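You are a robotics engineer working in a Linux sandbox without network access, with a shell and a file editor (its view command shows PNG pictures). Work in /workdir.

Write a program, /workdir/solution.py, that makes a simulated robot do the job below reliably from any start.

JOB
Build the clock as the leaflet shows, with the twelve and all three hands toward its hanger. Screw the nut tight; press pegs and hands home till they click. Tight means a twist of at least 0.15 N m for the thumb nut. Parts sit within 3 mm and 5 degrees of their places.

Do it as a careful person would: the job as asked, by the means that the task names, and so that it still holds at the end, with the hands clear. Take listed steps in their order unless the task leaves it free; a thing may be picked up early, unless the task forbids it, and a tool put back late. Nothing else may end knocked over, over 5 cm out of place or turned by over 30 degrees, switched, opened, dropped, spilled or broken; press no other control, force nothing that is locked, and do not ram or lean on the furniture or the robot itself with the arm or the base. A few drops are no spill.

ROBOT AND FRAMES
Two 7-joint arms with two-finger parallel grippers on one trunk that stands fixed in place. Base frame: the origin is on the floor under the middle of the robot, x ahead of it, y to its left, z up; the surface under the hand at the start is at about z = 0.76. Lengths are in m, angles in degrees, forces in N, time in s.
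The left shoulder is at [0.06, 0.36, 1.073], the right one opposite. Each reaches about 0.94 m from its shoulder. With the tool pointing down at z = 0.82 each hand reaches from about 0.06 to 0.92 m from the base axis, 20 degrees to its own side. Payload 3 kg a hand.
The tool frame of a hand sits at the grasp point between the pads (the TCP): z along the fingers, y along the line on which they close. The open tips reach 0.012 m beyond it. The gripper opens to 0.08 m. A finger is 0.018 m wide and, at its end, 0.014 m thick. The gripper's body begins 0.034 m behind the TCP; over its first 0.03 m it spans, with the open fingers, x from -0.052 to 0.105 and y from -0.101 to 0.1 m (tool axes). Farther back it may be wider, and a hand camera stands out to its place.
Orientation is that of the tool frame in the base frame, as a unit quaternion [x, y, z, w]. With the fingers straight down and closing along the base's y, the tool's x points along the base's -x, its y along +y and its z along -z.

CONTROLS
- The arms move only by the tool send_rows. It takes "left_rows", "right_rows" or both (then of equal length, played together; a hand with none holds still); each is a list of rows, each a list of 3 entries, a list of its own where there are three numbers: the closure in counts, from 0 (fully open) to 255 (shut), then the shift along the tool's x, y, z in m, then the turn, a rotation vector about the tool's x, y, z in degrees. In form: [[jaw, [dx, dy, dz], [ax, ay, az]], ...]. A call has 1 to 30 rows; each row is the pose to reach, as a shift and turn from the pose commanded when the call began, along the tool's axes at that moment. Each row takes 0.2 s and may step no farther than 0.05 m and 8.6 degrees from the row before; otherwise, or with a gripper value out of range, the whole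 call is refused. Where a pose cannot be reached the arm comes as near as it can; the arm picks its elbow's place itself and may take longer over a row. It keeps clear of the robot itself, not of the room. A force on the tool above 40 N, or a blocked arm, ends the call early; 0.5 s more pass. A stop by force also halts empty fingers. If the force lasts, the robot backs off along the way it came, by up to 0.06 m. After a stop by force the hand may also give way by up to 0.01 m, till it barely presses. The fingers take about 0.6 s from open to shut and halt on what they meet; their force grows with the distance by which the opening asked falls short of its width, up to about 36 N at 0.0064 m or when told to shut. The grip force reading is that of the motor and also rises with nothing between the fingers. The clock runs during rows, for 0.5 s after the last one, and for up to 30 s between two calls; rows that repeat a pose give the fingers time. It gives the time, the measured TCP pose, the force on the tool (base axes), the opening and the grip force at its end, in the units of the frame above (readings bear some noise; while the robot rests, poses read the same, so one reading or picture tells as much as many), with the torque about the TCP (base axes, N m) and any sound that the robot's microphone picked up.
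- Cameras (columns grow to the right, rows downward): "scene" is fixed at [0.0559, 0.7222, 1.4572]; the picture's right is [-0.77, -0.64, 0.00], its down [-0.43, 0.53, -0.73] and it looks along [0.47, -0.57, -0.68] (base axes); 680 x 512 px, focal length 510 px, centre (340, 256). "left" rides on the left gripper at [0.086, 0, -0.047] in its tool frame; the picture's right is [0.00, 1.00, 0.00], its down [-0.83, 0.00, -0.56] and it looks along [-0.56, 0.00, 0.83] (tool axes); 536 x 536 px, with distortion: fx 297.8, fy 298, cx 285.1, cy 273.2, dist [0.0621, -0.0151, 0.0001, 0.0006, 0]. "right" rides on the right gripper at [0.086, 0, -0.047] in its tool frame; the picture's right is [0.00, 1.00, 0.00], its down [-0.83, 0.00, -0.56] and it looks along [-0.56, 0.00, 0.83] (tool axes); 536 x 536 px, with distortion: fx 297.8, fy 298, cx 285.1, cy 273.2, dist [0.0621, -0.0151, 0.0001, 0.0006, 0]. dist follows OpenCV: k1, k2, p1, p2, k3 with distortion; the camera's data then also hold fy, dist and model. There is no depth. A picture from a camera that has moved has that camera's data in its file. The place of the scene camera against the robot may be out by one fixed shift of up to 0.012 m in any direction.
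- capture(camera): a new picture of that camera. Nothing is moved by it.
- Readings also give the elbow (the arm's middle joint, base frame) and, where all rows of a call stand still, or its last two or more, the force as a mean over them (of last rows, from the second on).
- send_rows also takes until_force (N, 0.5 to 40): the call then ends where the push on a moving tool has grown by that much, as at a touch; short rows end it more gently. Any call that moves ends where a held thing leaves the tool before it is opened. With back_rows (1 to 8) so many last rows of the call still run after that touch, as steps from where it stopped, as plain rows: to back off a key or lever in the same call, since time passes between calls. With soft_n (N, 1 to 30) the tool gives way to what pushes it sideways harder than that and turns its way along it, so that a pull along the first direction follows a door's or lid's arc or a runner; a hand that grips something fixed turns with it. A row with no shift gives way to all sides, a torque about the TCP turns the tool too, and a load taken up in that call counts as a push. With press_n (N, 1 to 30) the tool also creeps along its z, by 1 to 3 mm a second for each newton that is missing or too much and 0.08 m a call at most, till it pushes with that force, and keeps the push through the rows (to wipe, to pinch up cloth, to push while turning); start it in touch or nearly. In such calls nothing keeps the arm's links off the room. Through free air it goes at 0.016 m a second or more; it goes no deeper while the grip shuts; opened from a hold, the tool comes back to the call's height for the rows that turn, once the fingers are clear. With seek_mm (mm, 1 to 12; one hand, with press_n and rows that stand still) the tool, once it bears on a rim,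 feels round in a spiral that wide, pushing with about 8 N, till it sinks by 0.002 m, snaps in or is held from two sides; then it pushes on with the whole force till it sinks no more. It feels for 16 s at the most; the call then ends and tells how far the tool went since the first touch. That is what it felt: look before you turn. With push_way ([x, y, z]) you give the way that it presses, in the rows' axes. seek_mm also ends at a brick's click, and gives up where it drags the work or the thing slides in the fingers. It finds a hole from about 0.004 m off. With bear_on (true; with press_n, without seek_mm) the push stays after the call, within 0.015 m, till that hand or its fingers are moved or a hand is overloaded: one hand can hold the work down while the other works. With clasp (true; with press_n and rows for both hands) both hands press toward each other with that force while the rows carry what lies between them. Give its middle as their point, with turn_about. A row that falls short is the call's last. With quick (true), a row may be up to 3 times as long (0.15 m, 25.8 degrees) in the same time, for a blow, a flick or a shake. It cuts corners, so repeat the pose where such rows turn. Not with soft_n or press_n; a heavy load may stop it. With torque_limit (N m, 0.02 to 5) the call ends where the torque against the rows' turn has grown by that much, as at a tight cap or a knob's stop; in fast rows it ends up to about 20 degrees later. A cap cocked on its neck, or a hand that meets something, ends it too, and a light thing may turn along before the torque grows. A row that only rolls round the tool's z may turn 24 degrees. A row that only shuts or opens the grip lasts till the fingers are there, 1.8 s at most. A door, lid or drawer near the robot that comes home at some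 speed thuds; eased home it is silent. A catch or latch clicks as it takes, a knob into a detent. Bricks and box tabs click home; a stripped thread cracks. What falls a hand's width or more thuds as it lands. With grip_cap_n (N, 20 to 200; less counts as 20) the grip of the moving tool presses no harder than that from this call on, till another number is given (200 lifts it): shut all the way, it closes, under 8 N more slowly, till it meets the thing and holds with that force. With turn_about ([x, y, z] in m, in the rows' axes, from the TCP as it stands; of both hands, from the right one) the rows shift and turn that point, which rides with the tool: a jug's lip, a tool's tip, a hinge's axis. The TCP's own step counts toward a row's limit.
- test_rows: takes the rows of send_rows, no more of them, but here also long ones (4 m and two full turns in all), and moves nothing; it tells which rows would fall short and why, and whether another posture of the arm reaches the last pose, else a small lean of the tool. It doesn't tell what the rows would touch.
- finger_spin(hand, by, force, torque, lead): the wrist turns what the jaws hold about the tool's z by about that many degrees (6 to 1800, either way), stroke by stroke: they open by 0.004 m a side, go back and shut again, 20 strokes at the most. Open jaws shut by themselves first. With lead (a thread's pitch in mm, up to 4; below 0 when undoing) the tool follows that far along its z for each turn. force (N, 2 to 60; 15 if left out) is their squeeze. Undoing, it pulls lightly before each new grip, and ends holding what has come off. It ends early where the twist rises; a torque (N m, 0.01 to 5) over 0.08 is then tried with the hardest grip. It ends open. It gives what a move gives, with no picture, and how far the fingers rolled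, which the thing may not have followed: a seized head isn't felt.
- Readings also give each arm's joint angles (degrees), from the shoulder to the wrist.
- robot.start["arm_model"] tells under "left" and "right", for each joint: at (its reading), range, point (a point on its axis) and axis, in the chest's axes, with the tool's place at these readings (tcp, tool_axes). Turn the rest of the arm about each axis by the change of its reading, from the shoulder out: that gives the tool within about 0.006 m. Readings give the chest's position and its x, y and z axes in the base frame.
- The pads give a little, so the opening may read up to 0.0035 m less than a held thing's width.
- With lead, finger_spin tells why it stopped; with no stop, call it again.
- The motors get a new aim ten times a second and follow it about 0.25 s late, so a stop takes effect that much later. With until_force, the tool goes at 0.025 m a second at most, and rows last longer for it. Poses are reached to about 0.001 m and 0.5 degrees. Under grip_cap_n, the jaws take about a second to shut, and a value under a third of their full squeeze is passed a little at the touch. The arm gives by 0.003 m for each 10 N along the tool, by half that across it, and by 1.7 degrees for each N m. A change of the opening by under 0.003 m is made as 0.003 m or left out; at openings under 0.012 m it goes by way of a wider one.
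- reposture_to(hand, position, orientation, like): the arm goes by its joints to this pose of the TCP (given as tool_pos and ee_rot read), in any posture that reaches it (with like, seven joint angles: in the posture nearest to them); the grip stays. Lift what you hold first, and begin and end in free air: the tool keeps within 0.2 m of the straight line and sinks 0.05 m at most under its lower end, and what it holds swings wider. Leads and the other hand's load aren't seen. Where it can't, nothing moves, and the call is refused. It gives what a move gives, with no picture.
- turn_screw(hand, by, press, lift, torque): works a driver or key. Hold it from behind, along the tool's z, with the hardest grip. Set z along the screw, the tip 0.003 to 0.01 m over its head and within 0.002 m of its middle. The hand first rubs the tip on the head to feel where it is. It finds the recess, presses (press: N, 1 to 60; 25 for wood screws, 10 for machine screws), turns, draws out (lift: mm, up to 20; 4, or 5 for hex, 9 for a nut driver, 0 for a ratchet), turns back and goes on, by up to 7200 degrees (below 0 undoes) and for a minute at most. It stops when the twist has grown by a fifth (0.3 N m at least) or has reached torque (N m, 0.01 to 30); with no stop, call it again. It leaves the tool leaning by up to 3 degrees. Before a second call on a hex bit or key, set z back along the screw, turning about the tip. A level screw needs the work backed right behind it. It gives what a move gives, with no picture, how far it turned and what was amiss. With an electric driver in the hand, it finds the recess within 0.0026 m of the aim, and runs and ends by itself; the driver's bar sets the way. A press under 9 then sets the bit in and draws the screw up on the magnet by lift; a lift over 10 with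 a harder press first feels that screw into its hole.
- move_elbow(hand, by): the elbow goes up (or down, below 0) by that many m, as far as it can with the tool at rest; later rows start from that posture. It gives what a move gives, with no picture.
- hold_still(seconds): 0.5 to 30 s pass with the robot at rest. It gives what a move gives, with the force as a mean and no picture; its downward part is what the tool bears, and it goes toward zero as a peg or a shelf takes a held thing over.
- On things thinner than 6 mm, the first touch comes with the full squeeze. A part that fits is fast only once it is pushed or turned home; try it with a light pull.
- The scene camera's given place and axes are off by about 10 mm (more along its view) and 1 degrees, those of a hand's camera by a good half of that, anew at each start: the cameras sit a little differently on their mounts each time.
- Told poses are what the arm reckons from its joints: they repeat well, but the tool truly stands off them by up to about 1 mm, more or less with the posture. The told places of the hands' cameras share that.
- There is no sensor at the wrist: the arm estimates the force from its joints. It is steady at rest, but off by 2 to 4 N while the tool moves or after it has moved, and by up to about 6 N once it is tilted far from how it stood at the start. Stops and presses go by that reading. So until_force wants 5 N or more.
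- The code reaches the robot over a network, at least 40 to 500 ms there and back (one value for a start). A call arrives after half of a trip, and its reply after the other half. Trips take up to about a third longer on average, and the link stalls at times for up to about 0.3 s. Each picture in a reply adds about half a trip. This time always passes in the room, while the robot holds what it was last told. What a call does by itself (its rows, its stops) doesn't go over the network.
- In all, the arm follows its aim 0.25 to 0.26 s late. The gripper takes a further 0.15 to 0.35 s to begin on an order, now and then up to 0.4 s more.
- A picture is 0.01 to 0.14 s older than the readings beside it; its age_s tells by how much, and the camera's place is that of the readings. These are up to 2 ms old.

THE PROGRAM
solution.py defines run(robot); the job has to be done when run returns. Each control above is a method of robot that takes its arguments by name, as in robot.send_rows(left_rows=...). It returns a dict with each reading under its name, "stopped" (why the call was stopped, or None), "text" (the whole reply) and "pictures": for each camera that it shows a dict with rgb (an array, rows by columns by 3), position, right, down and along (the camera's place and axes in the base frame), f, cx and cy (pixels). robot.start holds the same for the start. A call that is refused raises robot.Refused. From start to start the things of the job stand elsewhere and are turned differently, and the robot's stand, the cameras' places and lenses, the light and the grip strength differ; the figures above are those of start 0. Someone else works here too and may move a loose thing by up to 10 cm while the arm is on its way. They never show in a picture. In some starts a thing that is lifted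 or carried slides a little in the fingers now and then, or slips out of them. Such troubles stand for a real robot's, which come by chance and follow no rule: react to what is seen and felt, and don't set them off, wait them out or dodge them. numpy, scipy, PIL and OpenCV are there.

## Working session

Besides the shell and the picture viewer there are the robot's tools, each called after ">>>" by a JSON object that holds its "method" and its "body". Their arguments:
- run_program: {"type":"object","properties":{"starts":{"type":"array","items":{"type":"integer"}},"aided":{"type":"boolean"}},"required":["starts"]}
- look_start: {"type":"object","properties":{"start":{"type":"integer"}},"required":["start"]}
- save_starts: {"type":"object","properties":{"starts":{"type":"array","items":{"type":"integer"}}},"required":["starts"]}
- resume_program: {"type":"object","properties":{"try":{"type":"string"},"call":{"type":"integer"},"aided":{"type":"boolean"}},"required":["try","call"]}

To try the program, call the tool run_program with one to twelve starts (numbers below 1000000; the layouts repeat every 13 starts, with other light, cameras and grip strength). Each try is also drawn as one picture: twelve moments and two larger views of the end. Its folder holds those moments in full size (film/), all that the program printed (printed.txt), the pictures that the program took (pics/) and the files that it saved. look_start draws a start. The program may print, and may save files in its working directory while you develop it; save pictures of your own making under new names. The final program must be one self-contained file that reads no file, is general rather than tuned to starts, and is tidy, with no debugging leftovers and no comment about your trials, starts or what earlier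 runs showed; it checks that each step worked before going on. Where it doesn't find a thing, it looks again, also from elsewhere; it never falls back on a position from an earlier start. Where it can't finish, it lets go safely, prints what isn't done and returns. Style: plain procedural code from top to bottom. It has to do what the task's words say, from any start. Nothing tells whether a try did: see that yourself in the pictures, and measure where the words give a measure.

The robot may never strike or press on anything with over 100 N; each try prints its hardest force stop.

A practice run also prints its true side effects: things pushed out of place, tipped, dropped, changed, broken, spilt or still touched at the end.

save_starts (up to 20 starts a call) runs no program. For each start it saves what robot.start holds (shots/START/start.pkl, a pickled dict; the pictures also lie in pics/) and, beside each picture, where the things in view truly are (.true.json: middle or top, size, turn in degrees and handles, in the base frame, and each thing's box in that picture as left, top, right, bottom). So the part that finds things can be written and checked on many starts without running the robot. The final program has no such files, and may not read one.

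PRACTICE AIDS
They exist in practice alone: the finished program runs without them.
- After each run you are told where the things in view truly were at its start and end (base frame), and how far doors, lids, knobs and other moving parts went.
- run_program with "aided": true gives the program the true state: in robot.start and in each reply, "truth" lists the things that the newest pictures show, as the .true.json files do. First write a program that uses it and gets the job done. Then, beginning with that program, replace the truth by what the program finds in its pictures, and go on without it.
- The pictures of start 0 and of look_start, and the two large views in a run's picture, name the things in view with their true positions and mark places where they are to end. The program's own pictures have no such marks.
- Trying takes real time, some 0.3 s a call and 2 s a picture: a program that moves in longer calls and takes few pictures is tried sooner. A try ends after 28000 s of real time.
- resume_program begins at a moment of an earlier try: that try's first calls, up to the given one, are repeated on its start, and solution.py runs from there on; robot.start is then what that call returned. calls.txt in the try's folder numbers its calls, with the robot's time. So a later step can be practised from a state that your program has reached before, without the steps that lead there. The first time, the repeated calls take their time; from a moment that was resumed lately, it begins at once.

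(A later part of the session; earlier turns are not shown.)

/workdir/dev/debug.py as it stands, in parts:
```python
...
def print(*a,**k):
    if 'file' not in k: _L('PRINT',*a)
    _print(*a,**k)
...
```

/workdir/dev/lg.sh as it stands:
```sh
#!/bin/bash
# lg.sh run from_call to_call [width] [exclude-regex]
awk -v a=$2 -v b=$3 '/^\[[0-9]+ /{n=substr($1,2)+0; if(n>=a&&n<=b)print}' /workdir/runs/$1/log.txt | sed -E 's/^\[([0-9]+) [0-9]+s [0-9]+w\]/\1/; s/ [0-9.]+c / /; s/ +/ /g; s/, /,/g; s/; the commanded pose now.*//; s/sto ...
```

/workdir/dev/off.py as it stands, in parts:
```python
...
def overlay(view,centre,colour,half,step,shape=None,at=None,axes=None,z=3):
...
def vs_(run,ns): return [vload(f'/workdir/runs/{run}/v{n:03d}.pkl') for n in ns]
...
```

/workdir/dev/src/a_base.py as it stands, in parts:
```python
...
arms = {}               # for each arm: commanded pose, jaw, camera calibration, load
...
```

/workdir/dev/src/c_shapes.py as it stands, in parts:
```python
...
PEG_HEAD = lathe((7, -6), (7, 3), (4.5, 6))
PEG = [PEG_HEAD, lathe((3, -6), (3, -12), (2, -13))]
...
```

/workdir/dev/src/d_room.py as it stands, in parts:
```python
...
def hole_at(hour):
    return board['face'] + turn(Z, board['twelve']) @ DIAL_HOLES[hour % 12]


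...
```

```bash
cd /workdir; dev/lg.sh 024_start2 215 647 200 "plan_grip|look_again v|step_aside|prior|pick_up|hand_over|locate_shaft|attempt|survey" | grep -v "uf7" | sed -E "s/F \[[^]]*\] //; s/the (left|right) tool went since the first touch/went/; s/ b\[[^]]*\]//; s/ hd[-0-9.]+//; s/true yaw-?[0-9]+ //; s/ ax\[[^]]*\]//; s/.press_n.: /p/; s/.seek_mm.: /s/" | cut -c1-135 | head -75
```

```text
219 see_load v58 right hold[-15.7,-0.0,11.8] red peg up0.63 err[-0.3,-1.9,-0.4] tilt51
229 see_load v60 left hold[-0.3,0.1,7.7] red peg up1.00 err[-0.2,-0.7,0.3] tilt0
229 track_dial v60 [0.5702 0.0476 0.8066] -1.05
231 left {uf6} [0.4988,0.0495,0.8265] gap 0.0128 ["TOUCH r5
232 left {p22,s3} [0.499,0.0491,0.8182] gap 0.0128 ['went: [-0.0001,-0.0002,-0.0072]','heard: snap','stopped in row 3 (left hand
235 peg_stands v61 6 True
249 put_down v63 right None
262 see_load v66 right hold[-16.0,-0.0,7.2] red peg up0.70 err[-0.6,-2.0,1.4] tilt48
272 see_load v68 left hold[0.3,0.2,10.1] red peg up1.00 err[1.3,-3.4,-1.0] tilt3
272 track_dial v68 [0.5705 0.0473 0.8071] -1.06
275 left {p22,s3} [0.5728,0.1186,0.8181] gap 0.0128 ['went: [0.0008,-0.0013,-0.0081]','heard: snap','stopped in row 3 (left ha
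278 peg_stands v69 9 True
294 see_load v72 left hold[-15.3,0.0,14.0] gold peg up0.63 err[0.1,-1.1,0.1] tilt56
304 see_load v74 right hold[-0.0,-0.2,9.8] gold peg up1.00 err[0.2,0.6,0.0] tilt5
304 track_dial v74 [0.5706 0.0486 0.8068] -1.14
306 right {uf6} [0.6329,0.0108,0.828] gap 0.0125 ["TOUCH r5
307 right {p22,s3} [0.6319,0.0121,0.8206] gap 0.0127 ['went: [-0.0009,0.0014,-0.0068]','heard: snap','stopped in row 3 (right 
310 peg_stands v75 1 True
321 see_load v78 right hold[-0.4,-0.1,7.7] gold peg up1.00 err[0.4,0.2,0.5] tilt0
321 track_dial v78 [0.5708 0.0486 0.8066] -1.25
323 right {uf6} [0.6057,-0.0151,0.8262] gap 0.0129 ["TOUCH r5
324 right {p22,s3} [0.6059,-0.0143,0.8174] gap 0.0129 ['went: [0.0002,0.0007,-0.0078]','heard: snap','stopped in row 3 (right 
327 peg_stands v79 2 False
327 PRINT Setback: the gold peg does not stand in the hole of the 2.
345 peg_stands v86 2 True
356 see_load v89 right hold[-0.1,-0.2,9.6] gold peg up1.00 err[0.8,0.1,0.8] tilt5
356 track_dial v89 [0.5714 0.0484 0.8068] -1.06
358 right {uf6} [0.5337,-0.0134,0.8302] gap 0.0125 ["TOUCH r5
359 right {p22,s3} [0.5405,-0.0116,0.8185] gap 0.0128 ['went: [0.0057,0.0014,-0.0111]','stopped in row 3 (right hand): it san
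362 peg_stands v90 4 True
368 right {p28} [0.5408,-0.0115,0.8323] gap 0.0 []
369 press_from_above v91 right False
375 right {p28} [0.5421,-0.0098,0.8316] gap 0.0 []
376 press_from_above v92 right False
376 PRINT Setback: the peg of the 4 does not click.
393 peg_stands v99 4 True
399 right {p28} [0.5414,-0.0104,0.8321] gap 0.0 []
400 press_from_above v100 right False
406 right {p28} [0.5428,-0.0095,0.8308] gap 0.0 []
407 press_from_above v101 right False
407 PRINT Setback: the peg of the 4 does not click.
424 peg_stands v108 4 False
441 see_load v112 right hold[-16.1,0.0,7.1] gold peg up0.70 err[-0.7,-2.2,-0.1] tilt44
450 see_load v114 left hold[-0.3,0.2,7.9] gold peg up1.00 err[-2.3,-1.4,-0.0] tilt2
450 track_dial v114 [0.5696 0.0478 0.8068] -1.29
452 left {uf6} [0.5327,-0.0128,0.8263] gap 0.0128 ["TOUCH r5
453 left {p22,s3} [0.5314,-0.0136,0.8183] gap 0.0128 ['went: [-0.0012,-0.0008,-0.008]','heard: snap','stopped in row 3 (left ha
456 peg_stands v115 4 True
468 see_load v118 right hold[-16.1,-0.0,6.4] gold peg up0.70 err[0.5,-2.2,0.2] tilt43
477 see_load v120 left hold[-0.3,0.3,7.4] gold peg up1.00 err[-1.1,-0.9,0.3] tilt2
477 track_dial v120 [0.5697 0.0474 0.8067] -1.06
479 left {uf6} [0.5068,0.0136,0.8255] gap 0.0128 ["TOUCH r5
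480 left {p22,s3} [0.5063,0.0135,0.8182] gap 0.0128 ['went: [-0.0002,0.0,-0.0064]','heard: snap','stopped in row 3 (left hand): 
483 peg_stands v121 5 False
483 PRINT Setback: the gold peg does not stand in the hole of the 5.
503 peg_stands v128 5 True
505 PRINT Setback: the gold peg is not where it was.
521 peg_stands v136 7 False
531 PRINT Setback: the right arm cannot go there: it found no way there; nothing moved.
537 put_down v138 right None
554 peg_stands v145 7 False
564 PRINT Setback: the right arm cannot go there: it found no way there; nothing moved.
570 put_down v147 right None
587 peg_stands v154 7 False
597 PRINT Setback: the right arm cannot go there: it found no way there; nothing moved.
603 put_down v156 right None
620 peg_stands v163 7 False
634 put_down v165 right None
644 reposture_to right {} [0.6575,-0.2758,0.8243] gap 0.0 ['stopped (right hand): the held thing left the tool; the commanded pose is n
644 PRINT Setback: the gold peg slipped out of the fingers.
647 PRINT Not done: peg 7,peg 8,peg 10,peg 11,hour hand,minute hand,second hand.
```

```bash
cd /workdir; cat > /tmp/a.py <<'E'
import sys,re; sys.path.insert(0,'/workdir/dev')
from sv import *
ims=[]
for n,hour in ((79,2),(121,5),(75,1),(89,4),(90,4),(91,4),(99,4),(108,4)):
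    v=vs_('024_start2',[n])[0]; c=hole_at(hour)+0.006*Z
    if n==89: l=arms['right']['load']; c=v['at']+v['axes']@l['at']; ims.append(overlay(v,c,'gold',0.025,0.0003,PEG,c,v['axes']@l['axes'],z=2)); continue
    ims.append(overlay(v,c,'gold',0.025,0.0003,[PEG_HEAD],c,np.eye(3),z=2))
    print(n,[(t['centre'],t['tilt']) for t in v['truth'] if 'peg' in t['name'] and norm(t['centre']-c)<0.025],c)
cv2.imwrite('/tmp/o.png',np.vstack([np.hstack(ims[:4]),np.hstack(ims[4:])]))
E
python /tmp/a.py
```

```text
79 [([0.606, -0.014, 0.808], 0)] [ 0.6054 -0.0145  0.8126]
121 [([0.507, 0.014, 0.808], 0)] [0.5067 0.0126 0.8127]
75 [([0.632, 0.012, 0.809], 1)] [0.6322 0.0114 0.8128]
90 [([0.537, -0.012, 0.813], 46)] [ 0.5342 -0.0133  0.8128]
91 [([0.537, -0.012, 0.813], 46)] [ 0.5342 -0.0133  0.8128]
99 [([0.537, -0.012, 0.813], 50)] [ 0.5342 -0.0133  0.8128]
108 [([0.541, -0.01, 0.813], 90)] [ 0.5342 -0.0133  0.8128]
```

View /tmp/o.png

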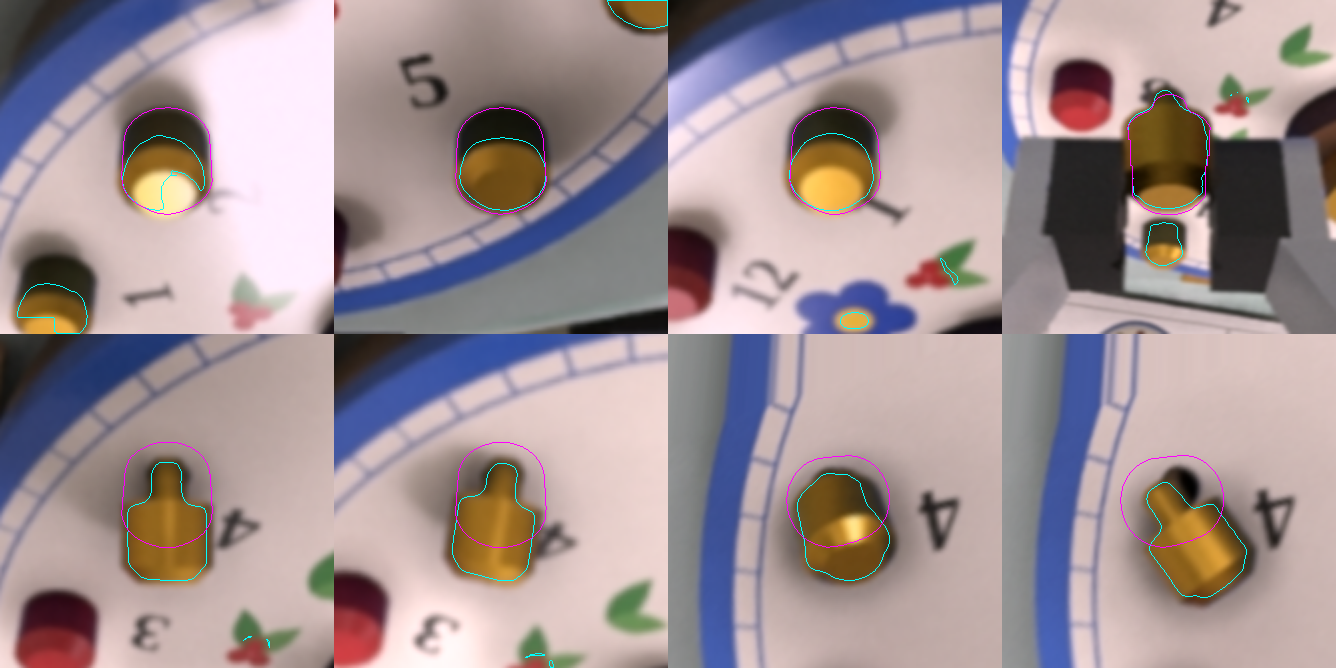

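```bash
cd /workdir; dev/lg.sh 024_start12 0 45 150 | head -6; echo; dev/lg.sh 024_start5 100 200 190 "plan_grip|step_aside|prior|locate_shaft" | sed -E "s/F \[[^]]*\] //; s/ hd[-0-9.]+//; s/true yaw-?[0-9]+ //; s/ ax\[[^]]*\]//" | cut -c1-150; echo; dev/lg.sh 024_start6 112 165 190 "step_aside|prior|locate_shaft" | sed -E "s/F \[[^]]*\] //; s/ hd[-0-9.]+//; s/true yaw-?[0-9]+ //; s/ ax\[[^]]*\]//" | cut -c1-150
```

```text
3 step_aside v0 left True
18 calibrate v7 right [-8.0,-0.6,4.9] [-0.13 -0.65 -1.66] off[-0.0,-0.3,-0.9] board[ 0.5292 -0.2247 0.769 ] 1.15
20 step_aside v7 right True
21 PRINT Setback: the left arm cannot go there: it found no way there; nothing moved.
38 calibrate v14 right [-9.0,0.8,4.6] [ 0.18 -0.43 -1.02] off[0.0,-0.4,-0.7] board[ 0.5297 -0.2249 0.769 ] 0.74
40 step_aside v14 right True

109 seen_on_shaft v35 rubber washer b[-62.8,224.1,27.6] up1.00 err[-0.5,-0.5,0.5] tilt0
109 attempt v35 ==== fit_washer rubber washer True
111 look_again_at_dial v36 dial b[-9.3,459.8,13.8] up1.00 err[0.7,-0.4,0.8] tilt0
114 look_again_at_dial v37 dial b[-9.5,459.9,14.2] up1.00 err[0.4,-0.4,1.1] tilt0
118 pick_up v37 left fit gap 0.0408
123 see_held_dial v38 left hold[0.7,0.1,10.5] dial b[-62.8,223.8,109.0] up1.00 err[-0.4,-0.8,1.0] tilt0
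126 left {uf6} [0.5698,0.0993,0.8225] gap 0.0408 ["TOUCH r20
132 seen_on_shaft v40 dial b[-62.0,223.5,43.0] up1.00 err[0.4,-0.1,1.0] tilt0
132 attempt v40 ==== fit_dial dial True
134 look_again v41 brass washer b[-44.5,-145.6,11.0] up1.00 err[-1.2,-0.4,1.0] tilt0 q0.98 n1
137 look_again v42 brass washer b[-44.3,-145.9,11.7] up1.00 err[-0.9,-0.7,1.7] tilt0 q0.95 n2
141 pick_up v42 right fit gap 0.0222
144 see_load v43 right hold[-0.3,0.0,8.2] brass washer b[-63.7,224.6,108.9] up1.00 err[-0.3,-1.0,1.9] tilt1
155 seen_on_shaft v46 brass washer b[-61.8,223.9,50.0] up1.00 err[-0.5,-0.7,2.0] tilt0
155 attempt v46 ==== fit_washer brass washer True
157 look_again v47 nut b[-40.0,-290.1,-0.1] up0.99 err[-1.3,0.1,4.8] tilt0 q0.98 n1
160 look_again v48 nut b[-39.2,-290.2,-3.4] up1.00 err[-0.4,-0.0,1.5] tilt0 q0.94 n2
164 pick_up v48 right fit gap 0.0258
165 reposture_to right {} [0.6433,-0.1504,0.8451] gap 0.0 ['stopped (right hand): the held thing left the tool; the commanded pose is now the measured
165 PRINT Setback: the nut slipped out of the fingers.
179 survey v53 
183 seen_on_shaft v55 nut b[-61.2,224.5,45.7] up1.00 err[-61.8,387.9,41.7] tilt0
187 seen_on_shaft v57 nut b[-61.2,224.4,45.1] up1.00 err[-61.8,387.8,41.1] tilt0
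188 PRINT Setback: the right hand cannot reach the shaft.
200 survey v62 

112 see_load v32 right hold[-0.2,0.0,8.4] brass washer b[-59.3,225.6,109.1] up1.00 err[-0.1,0.7,1.1] tilt1
117 right {uf6} [0.5696,0.1016,0.8373] gap 0.0213 ["TOUCH r11
119 right {uf6} [0.57,0.1007,0.8367] gap 0.0213 ["TOUCH r4
121 right {uf6} [0.5689,0.1026,0.8377] gap 0.0213 ["TOUCH r4
123 right {uf6} [0.5708,0.1025,0.838] gap 0.0213 ["TOUCH r4
132 seen_on_shaft v35 brass washer b[-58.0,225.9,51.0] up1.00 err[0.3,0.1,2.9] tilt0
132 attempt v35 ==== fit_washer brass washer True
132 plan_grip v35 right fit c0.5 [105,0,0] b[42.1,-234.6,4.4] w0.027 o0.035
134 look_again v36 nut b[41.5,-235.6,-2.6] up1.00 err[0.2,-0.3,2.4] tilt0 q0.96 n1
134 plan_grip v36 right fit c0.3 [105,0,0] b[41.5,-235.6,6.4] w0.027 o0.035
137 look_again v37 nut b[40.7,-235.3,-5.4] up1.00 err[-0.6,0.1,-0.4] tilt0 q0.72 n2
137 plan_grip v37 right fit c0.8 [105,0,0] b[40.7,-235.3,5.1] w0.027 o0.035
141 right {} [0.6734,-0.3601,0.8139] gap 0.0 ['stopped in row 3 (right hand): the held thing left the tool; the commanded pose is now the measured one
141 PRINT Setback: the nut slipped out of the fingers.
155 survey v42 
159 seen_on_shaft v44 nut b[-57.2,225.8,47.7] up1.00 err[-105.0,460.0,52.7] tilt0
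163 seen_on_shaft v46 nut b[-57.1,225.7,45.0] up1.00 err[-104.8,459.8,49.9] tilt0
164 PRINT Setback: the right hand cannot reach the shaft.
```

```bash
cd /workdir; ls; wc -l dev/src/*.py; ls runs; cat dev/build.sh; cat dev/lg.sh; cat dev/ed.py; cat dev/debug.py
```

```text
__pycache__
dev
pics
runs
shots
solution.py
start0
  211 dev/src/a_base.py
  143 dev/src/b_camera.py
  136 dev/src/c_shapes.py
  291 dev/src/d_room.py
  374 dev/src/e_find.py
  394 dev/src/f_grip.py
  405 dev/src/g_steps.py
 1954 total
002_start0
003_start0
004_start1
004_start10
004_start11
004_start12
004_start2
004_start3
004_start4
004_start5
004_start6
004_start7
004_start8
004_start9
005_start0
006_start0
007_start0
008_start0
008_start3
008_start5
009_start0
010_start0
011_start0
012_start13
013_start13
014_start13
015_start13
016_start13
017_start13
018_start13
019_start13
020_start13
021_start0
021_start3
021_start7
021_start8
022_start1
022_start10
022_start11
022_start4
023_start2
023_start5
023_start6
023_start9
024_start12
024_start2
024_start5
024_start6
#!/bin/bash
# build.sh [extra.py]  -> debug build;  build.sh final -> final build
cd /workdir
if [ "$1" = final ]; then cat dev/src/*.py > solution.py; else cat dev/src/*.py dev/debug.py $1 > solution.py; fi
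python -m pyflakes solution.py 2>/dev/null; python -m py_compile solution.py && wc -l solution.py
#!/bin/bash
# lg.sh run from_call to_call [width] [exclude-regex]
awk -v a=$2 -v b=$3 '/^\[[0-9]+ /{n=substr($1,2)+0; if(n>=a&&n<=b)print}' /workdir/runs/$1/log.txt | sed -E 's/^\[([0-9]+) [0-9]+s [0-9]+w\]/\1/; s/ [0-9.]+c / /; s/ +/ /g; s/, /,/g; s/; the commanded pose now.*//; s/stopped in row ([0-9]+) \([a-z]+ hand\): the force on the tool changed by as much as was asked/TOUCH r\1/; s/send_rows //; s/.until_force.: /uf/' | grep -Ev "${5:-^$}" | cut -c1-${4:-150}
def sub(p,a,b):
    p='/workdir/dev/src/'+p+'.py'; s=open(p).read(); assert s.count(a)==1,(p,s.count(a),a); open(p,'w').write(s.replace(a,b))
def setdef(p,name,text):
    """replace the top-level function `name` by text"""
    import re
    p='/workdir/dev/src/'+p+'.py'; s=open(p).read(); a=s.index(f'\ndef {name}(')+1
    m=re.search(r'\n\n\n(?=\S)',s[a:]); b=a+m.start() if m else len(s.rstrip('\n'))
    text=text.strip('\n')
    open(p,'w').write(s[:a]+text+s[b:] if text else s[:a]+s[b+3:])


# ================= development hooks (not part of the final program)
import pickle as _pk, time as _tm, traceback as _tb
_log=open('log.txt','w',buffering=1); _D={'n':0,'calls':0,'t0':_tm.time(),'truth':None}
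np.set_printoptions(suppress=True,precision=4,linewidth=200)
def _L(*a): print(f"[{_D['calls']} {robot_state['readings']['time']:.0f}s {_tm.time()-_D['t0']:.0f}w]",*a,file=_log)
def _mm(v): return str((np.asarray(v)*1000).round(1).tolist())
_call=call
def call(control,**k):
    _D['calls']+=1
    r=_call(control,**k)
    if control=='capture': _D['truth']=r.get('truth'); _D['rgb']=r['pictures'][k['camera']]['rgb']
    else:
        x=[l[:200] for l in r['text'].split('\n') if not any(l.startswith(p) for p in ('left','right','chest','time','stops so'))]
        h=k.get('hand') or ('left' if 'left_rows' in k else 'right')
        if x or 'press_n' in k: _L('   ',control,h,{a:b for a,b in k.items() if a in ('press_n','seek_mm','until_force')},r[h+'_tool_pos'],'F',r[h+'_force'],'gap',r[h+'_finger_gap'],x)
    return r
_look=look
def look(arm):
    v=_look(arm); _D['n']+=1; v['n']=_D['n']; v['truth']=_D['truth']
    d={k:x for k,x in v.items() if k not in ('rgb','open')}
    d.update(png=cv2.imencode('.png',_D['rgb'][...,::-1])[1],arms=arms,board=board,parts=parts,call=_D['calls'],joints={h:reading(h,'joint angles') for h in ARMS})
    _pk.dump(d,open(f"v{_D['n']:03d}.pkl",'wb')); return v
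def _centre(name,at,axes):
    if 'peg' in name: return at-0.0035*axes[:,2]
    if name in POINTERS: return at+axes[:,0]*{'hour hand':.0213,'minute hand':.0363,'second hand':.0388}[name]
    return at-0.004*Z if name=='dial' else at
def _err(name,at,axes,truth=None):
    c=_centre(name,at,axes); key={'gold peg':'gold hour','red peg':'red hour'}.get(name,name)
    T=[t for t in (truth or _D['truth'] or []) if key in t['name'] and 'centre' in t]
    s=f"{name} b{_mm(to_board(at))} up{axes[2,2]:.2f} hd{heading(axes[:,0] if name in POINTERS or name=='dial' else -axes[:,2]):.1f}"
    if T:
        t=min(T,key=lambda t:norm(c-t['centre'])); s+=f" err{_mm(c-t['centre'])} true yaw{wrap(t.get('yaw',0)+90):.0f} tilt{t.get('tilt')}"
    return s
def _wrap(name,after=None,before=None):
    f=globals()[name]
    def g(*a,**k):
        if before: before(*a,**k)
        t=_tm.process_time(); r=f(*a,**k)
        if after: _L(name,f'v{_D["n"]} {_tm.process_time()-t:.1f}c',after(r,*a,**k))
        return r
    globals()[name]=g
def _held(arm):
    l=arms[arm]['load']; return f"{arm} hold{_mm(l['at'])} ax{l['axes'][:,2].round(2)} "+_err(l['kind'],arms[arm]['at']+arms[arm]['axes']@l['at'],arms[arm]['axes']@l['axes'])
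def _ypr(R): y,p,r=Rotation.from_matrix(R@np.diag([-1.,1,-1])).as_euler('ZYX',degrees=True); return [round(y),round(p),round(-r)]
_wrap('calibrate',lambda r,h:f"{h} {_mm(arms[h]['calibration'][:3])} {arms[h]['calibration'][3:].round(2)} off{_mm(arms[h]['offset'])} board{board['at']} {heading(board['axes'][:,0]):.2f}")
_wrap('survey',lambda r,*a:''.join('\n      '+_err(p['kind'],p['at'],p['axes'],[t for v in r for t in v['truth'] or []])+f" q{p.get('quality',0):.2f}" for p in parts))
_wrap('look_again',lambda r,p,v:_err(p['kind'],p['at'],p['axes'])+f" q{p.get('quality',0):.2f} n{len(v)}")
_wrap('plan_grip',lambda r,*a:f"{r['arm']} {r['use']} c{r['cost']:.1f} {_ypr(r['axes'])} b{_mm(to_board(r['at']))} w{r['width']} o{r['opening']:.3f}")
_wrap('pick_up',lambda r,*a,**k:f"{a[1]['arm']} {a[1]['use']} gap {reading(a[1]['arm'],'finger_gap')}")
_wrap('look_again_at_dial',lambda r,p,v:_err(p['kind'],p['at'],p['axes']))
_wrap('see_load',lambda r,v:_held(v['arm']),lambda v:_L('  prior',_held(v['arm'])))
_wrap('see_held_dial',lambda r,v:_held(v['arm']),lambda v:_L('  prior',_held(v['arm'])))
_wrap('locate_shaft',lambda r,*a:f"{r} {board['shaft']}")
_wrap('locate_hanger',lambda r,*a:f"{r} {heading(board['hanger']):.2f}")
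_wrap('track_dial',lambda r,*a:f"{board['face']} {board['twelve']:.2f}")
_wrap('seen_on_shaft',lambda r,n,v:r and _err(n,*r))
_wrap('peg_stands',lambda r,h,v:f"{h} {r}")
for _n in ('put_down','hand_over','press_from_above','turn_to_hanger','tip_over','step_aside'): _wrap(_n,lambda r,*a:f"{a[0]} {r}")
_wrap('attempt',lambda r,s,x:f"==== {s.__name__} {x} {r}")
_print=print
def print(*a,**k):
    if 'file' not in k: _L('PRINT',*a)
    _print(*a,**k)
_run=run
def run(robot):
    try: _run(robot)
    except Exception: _print(_tb.format_exc()[-1200:]); _L(_tb.format_exc())
```

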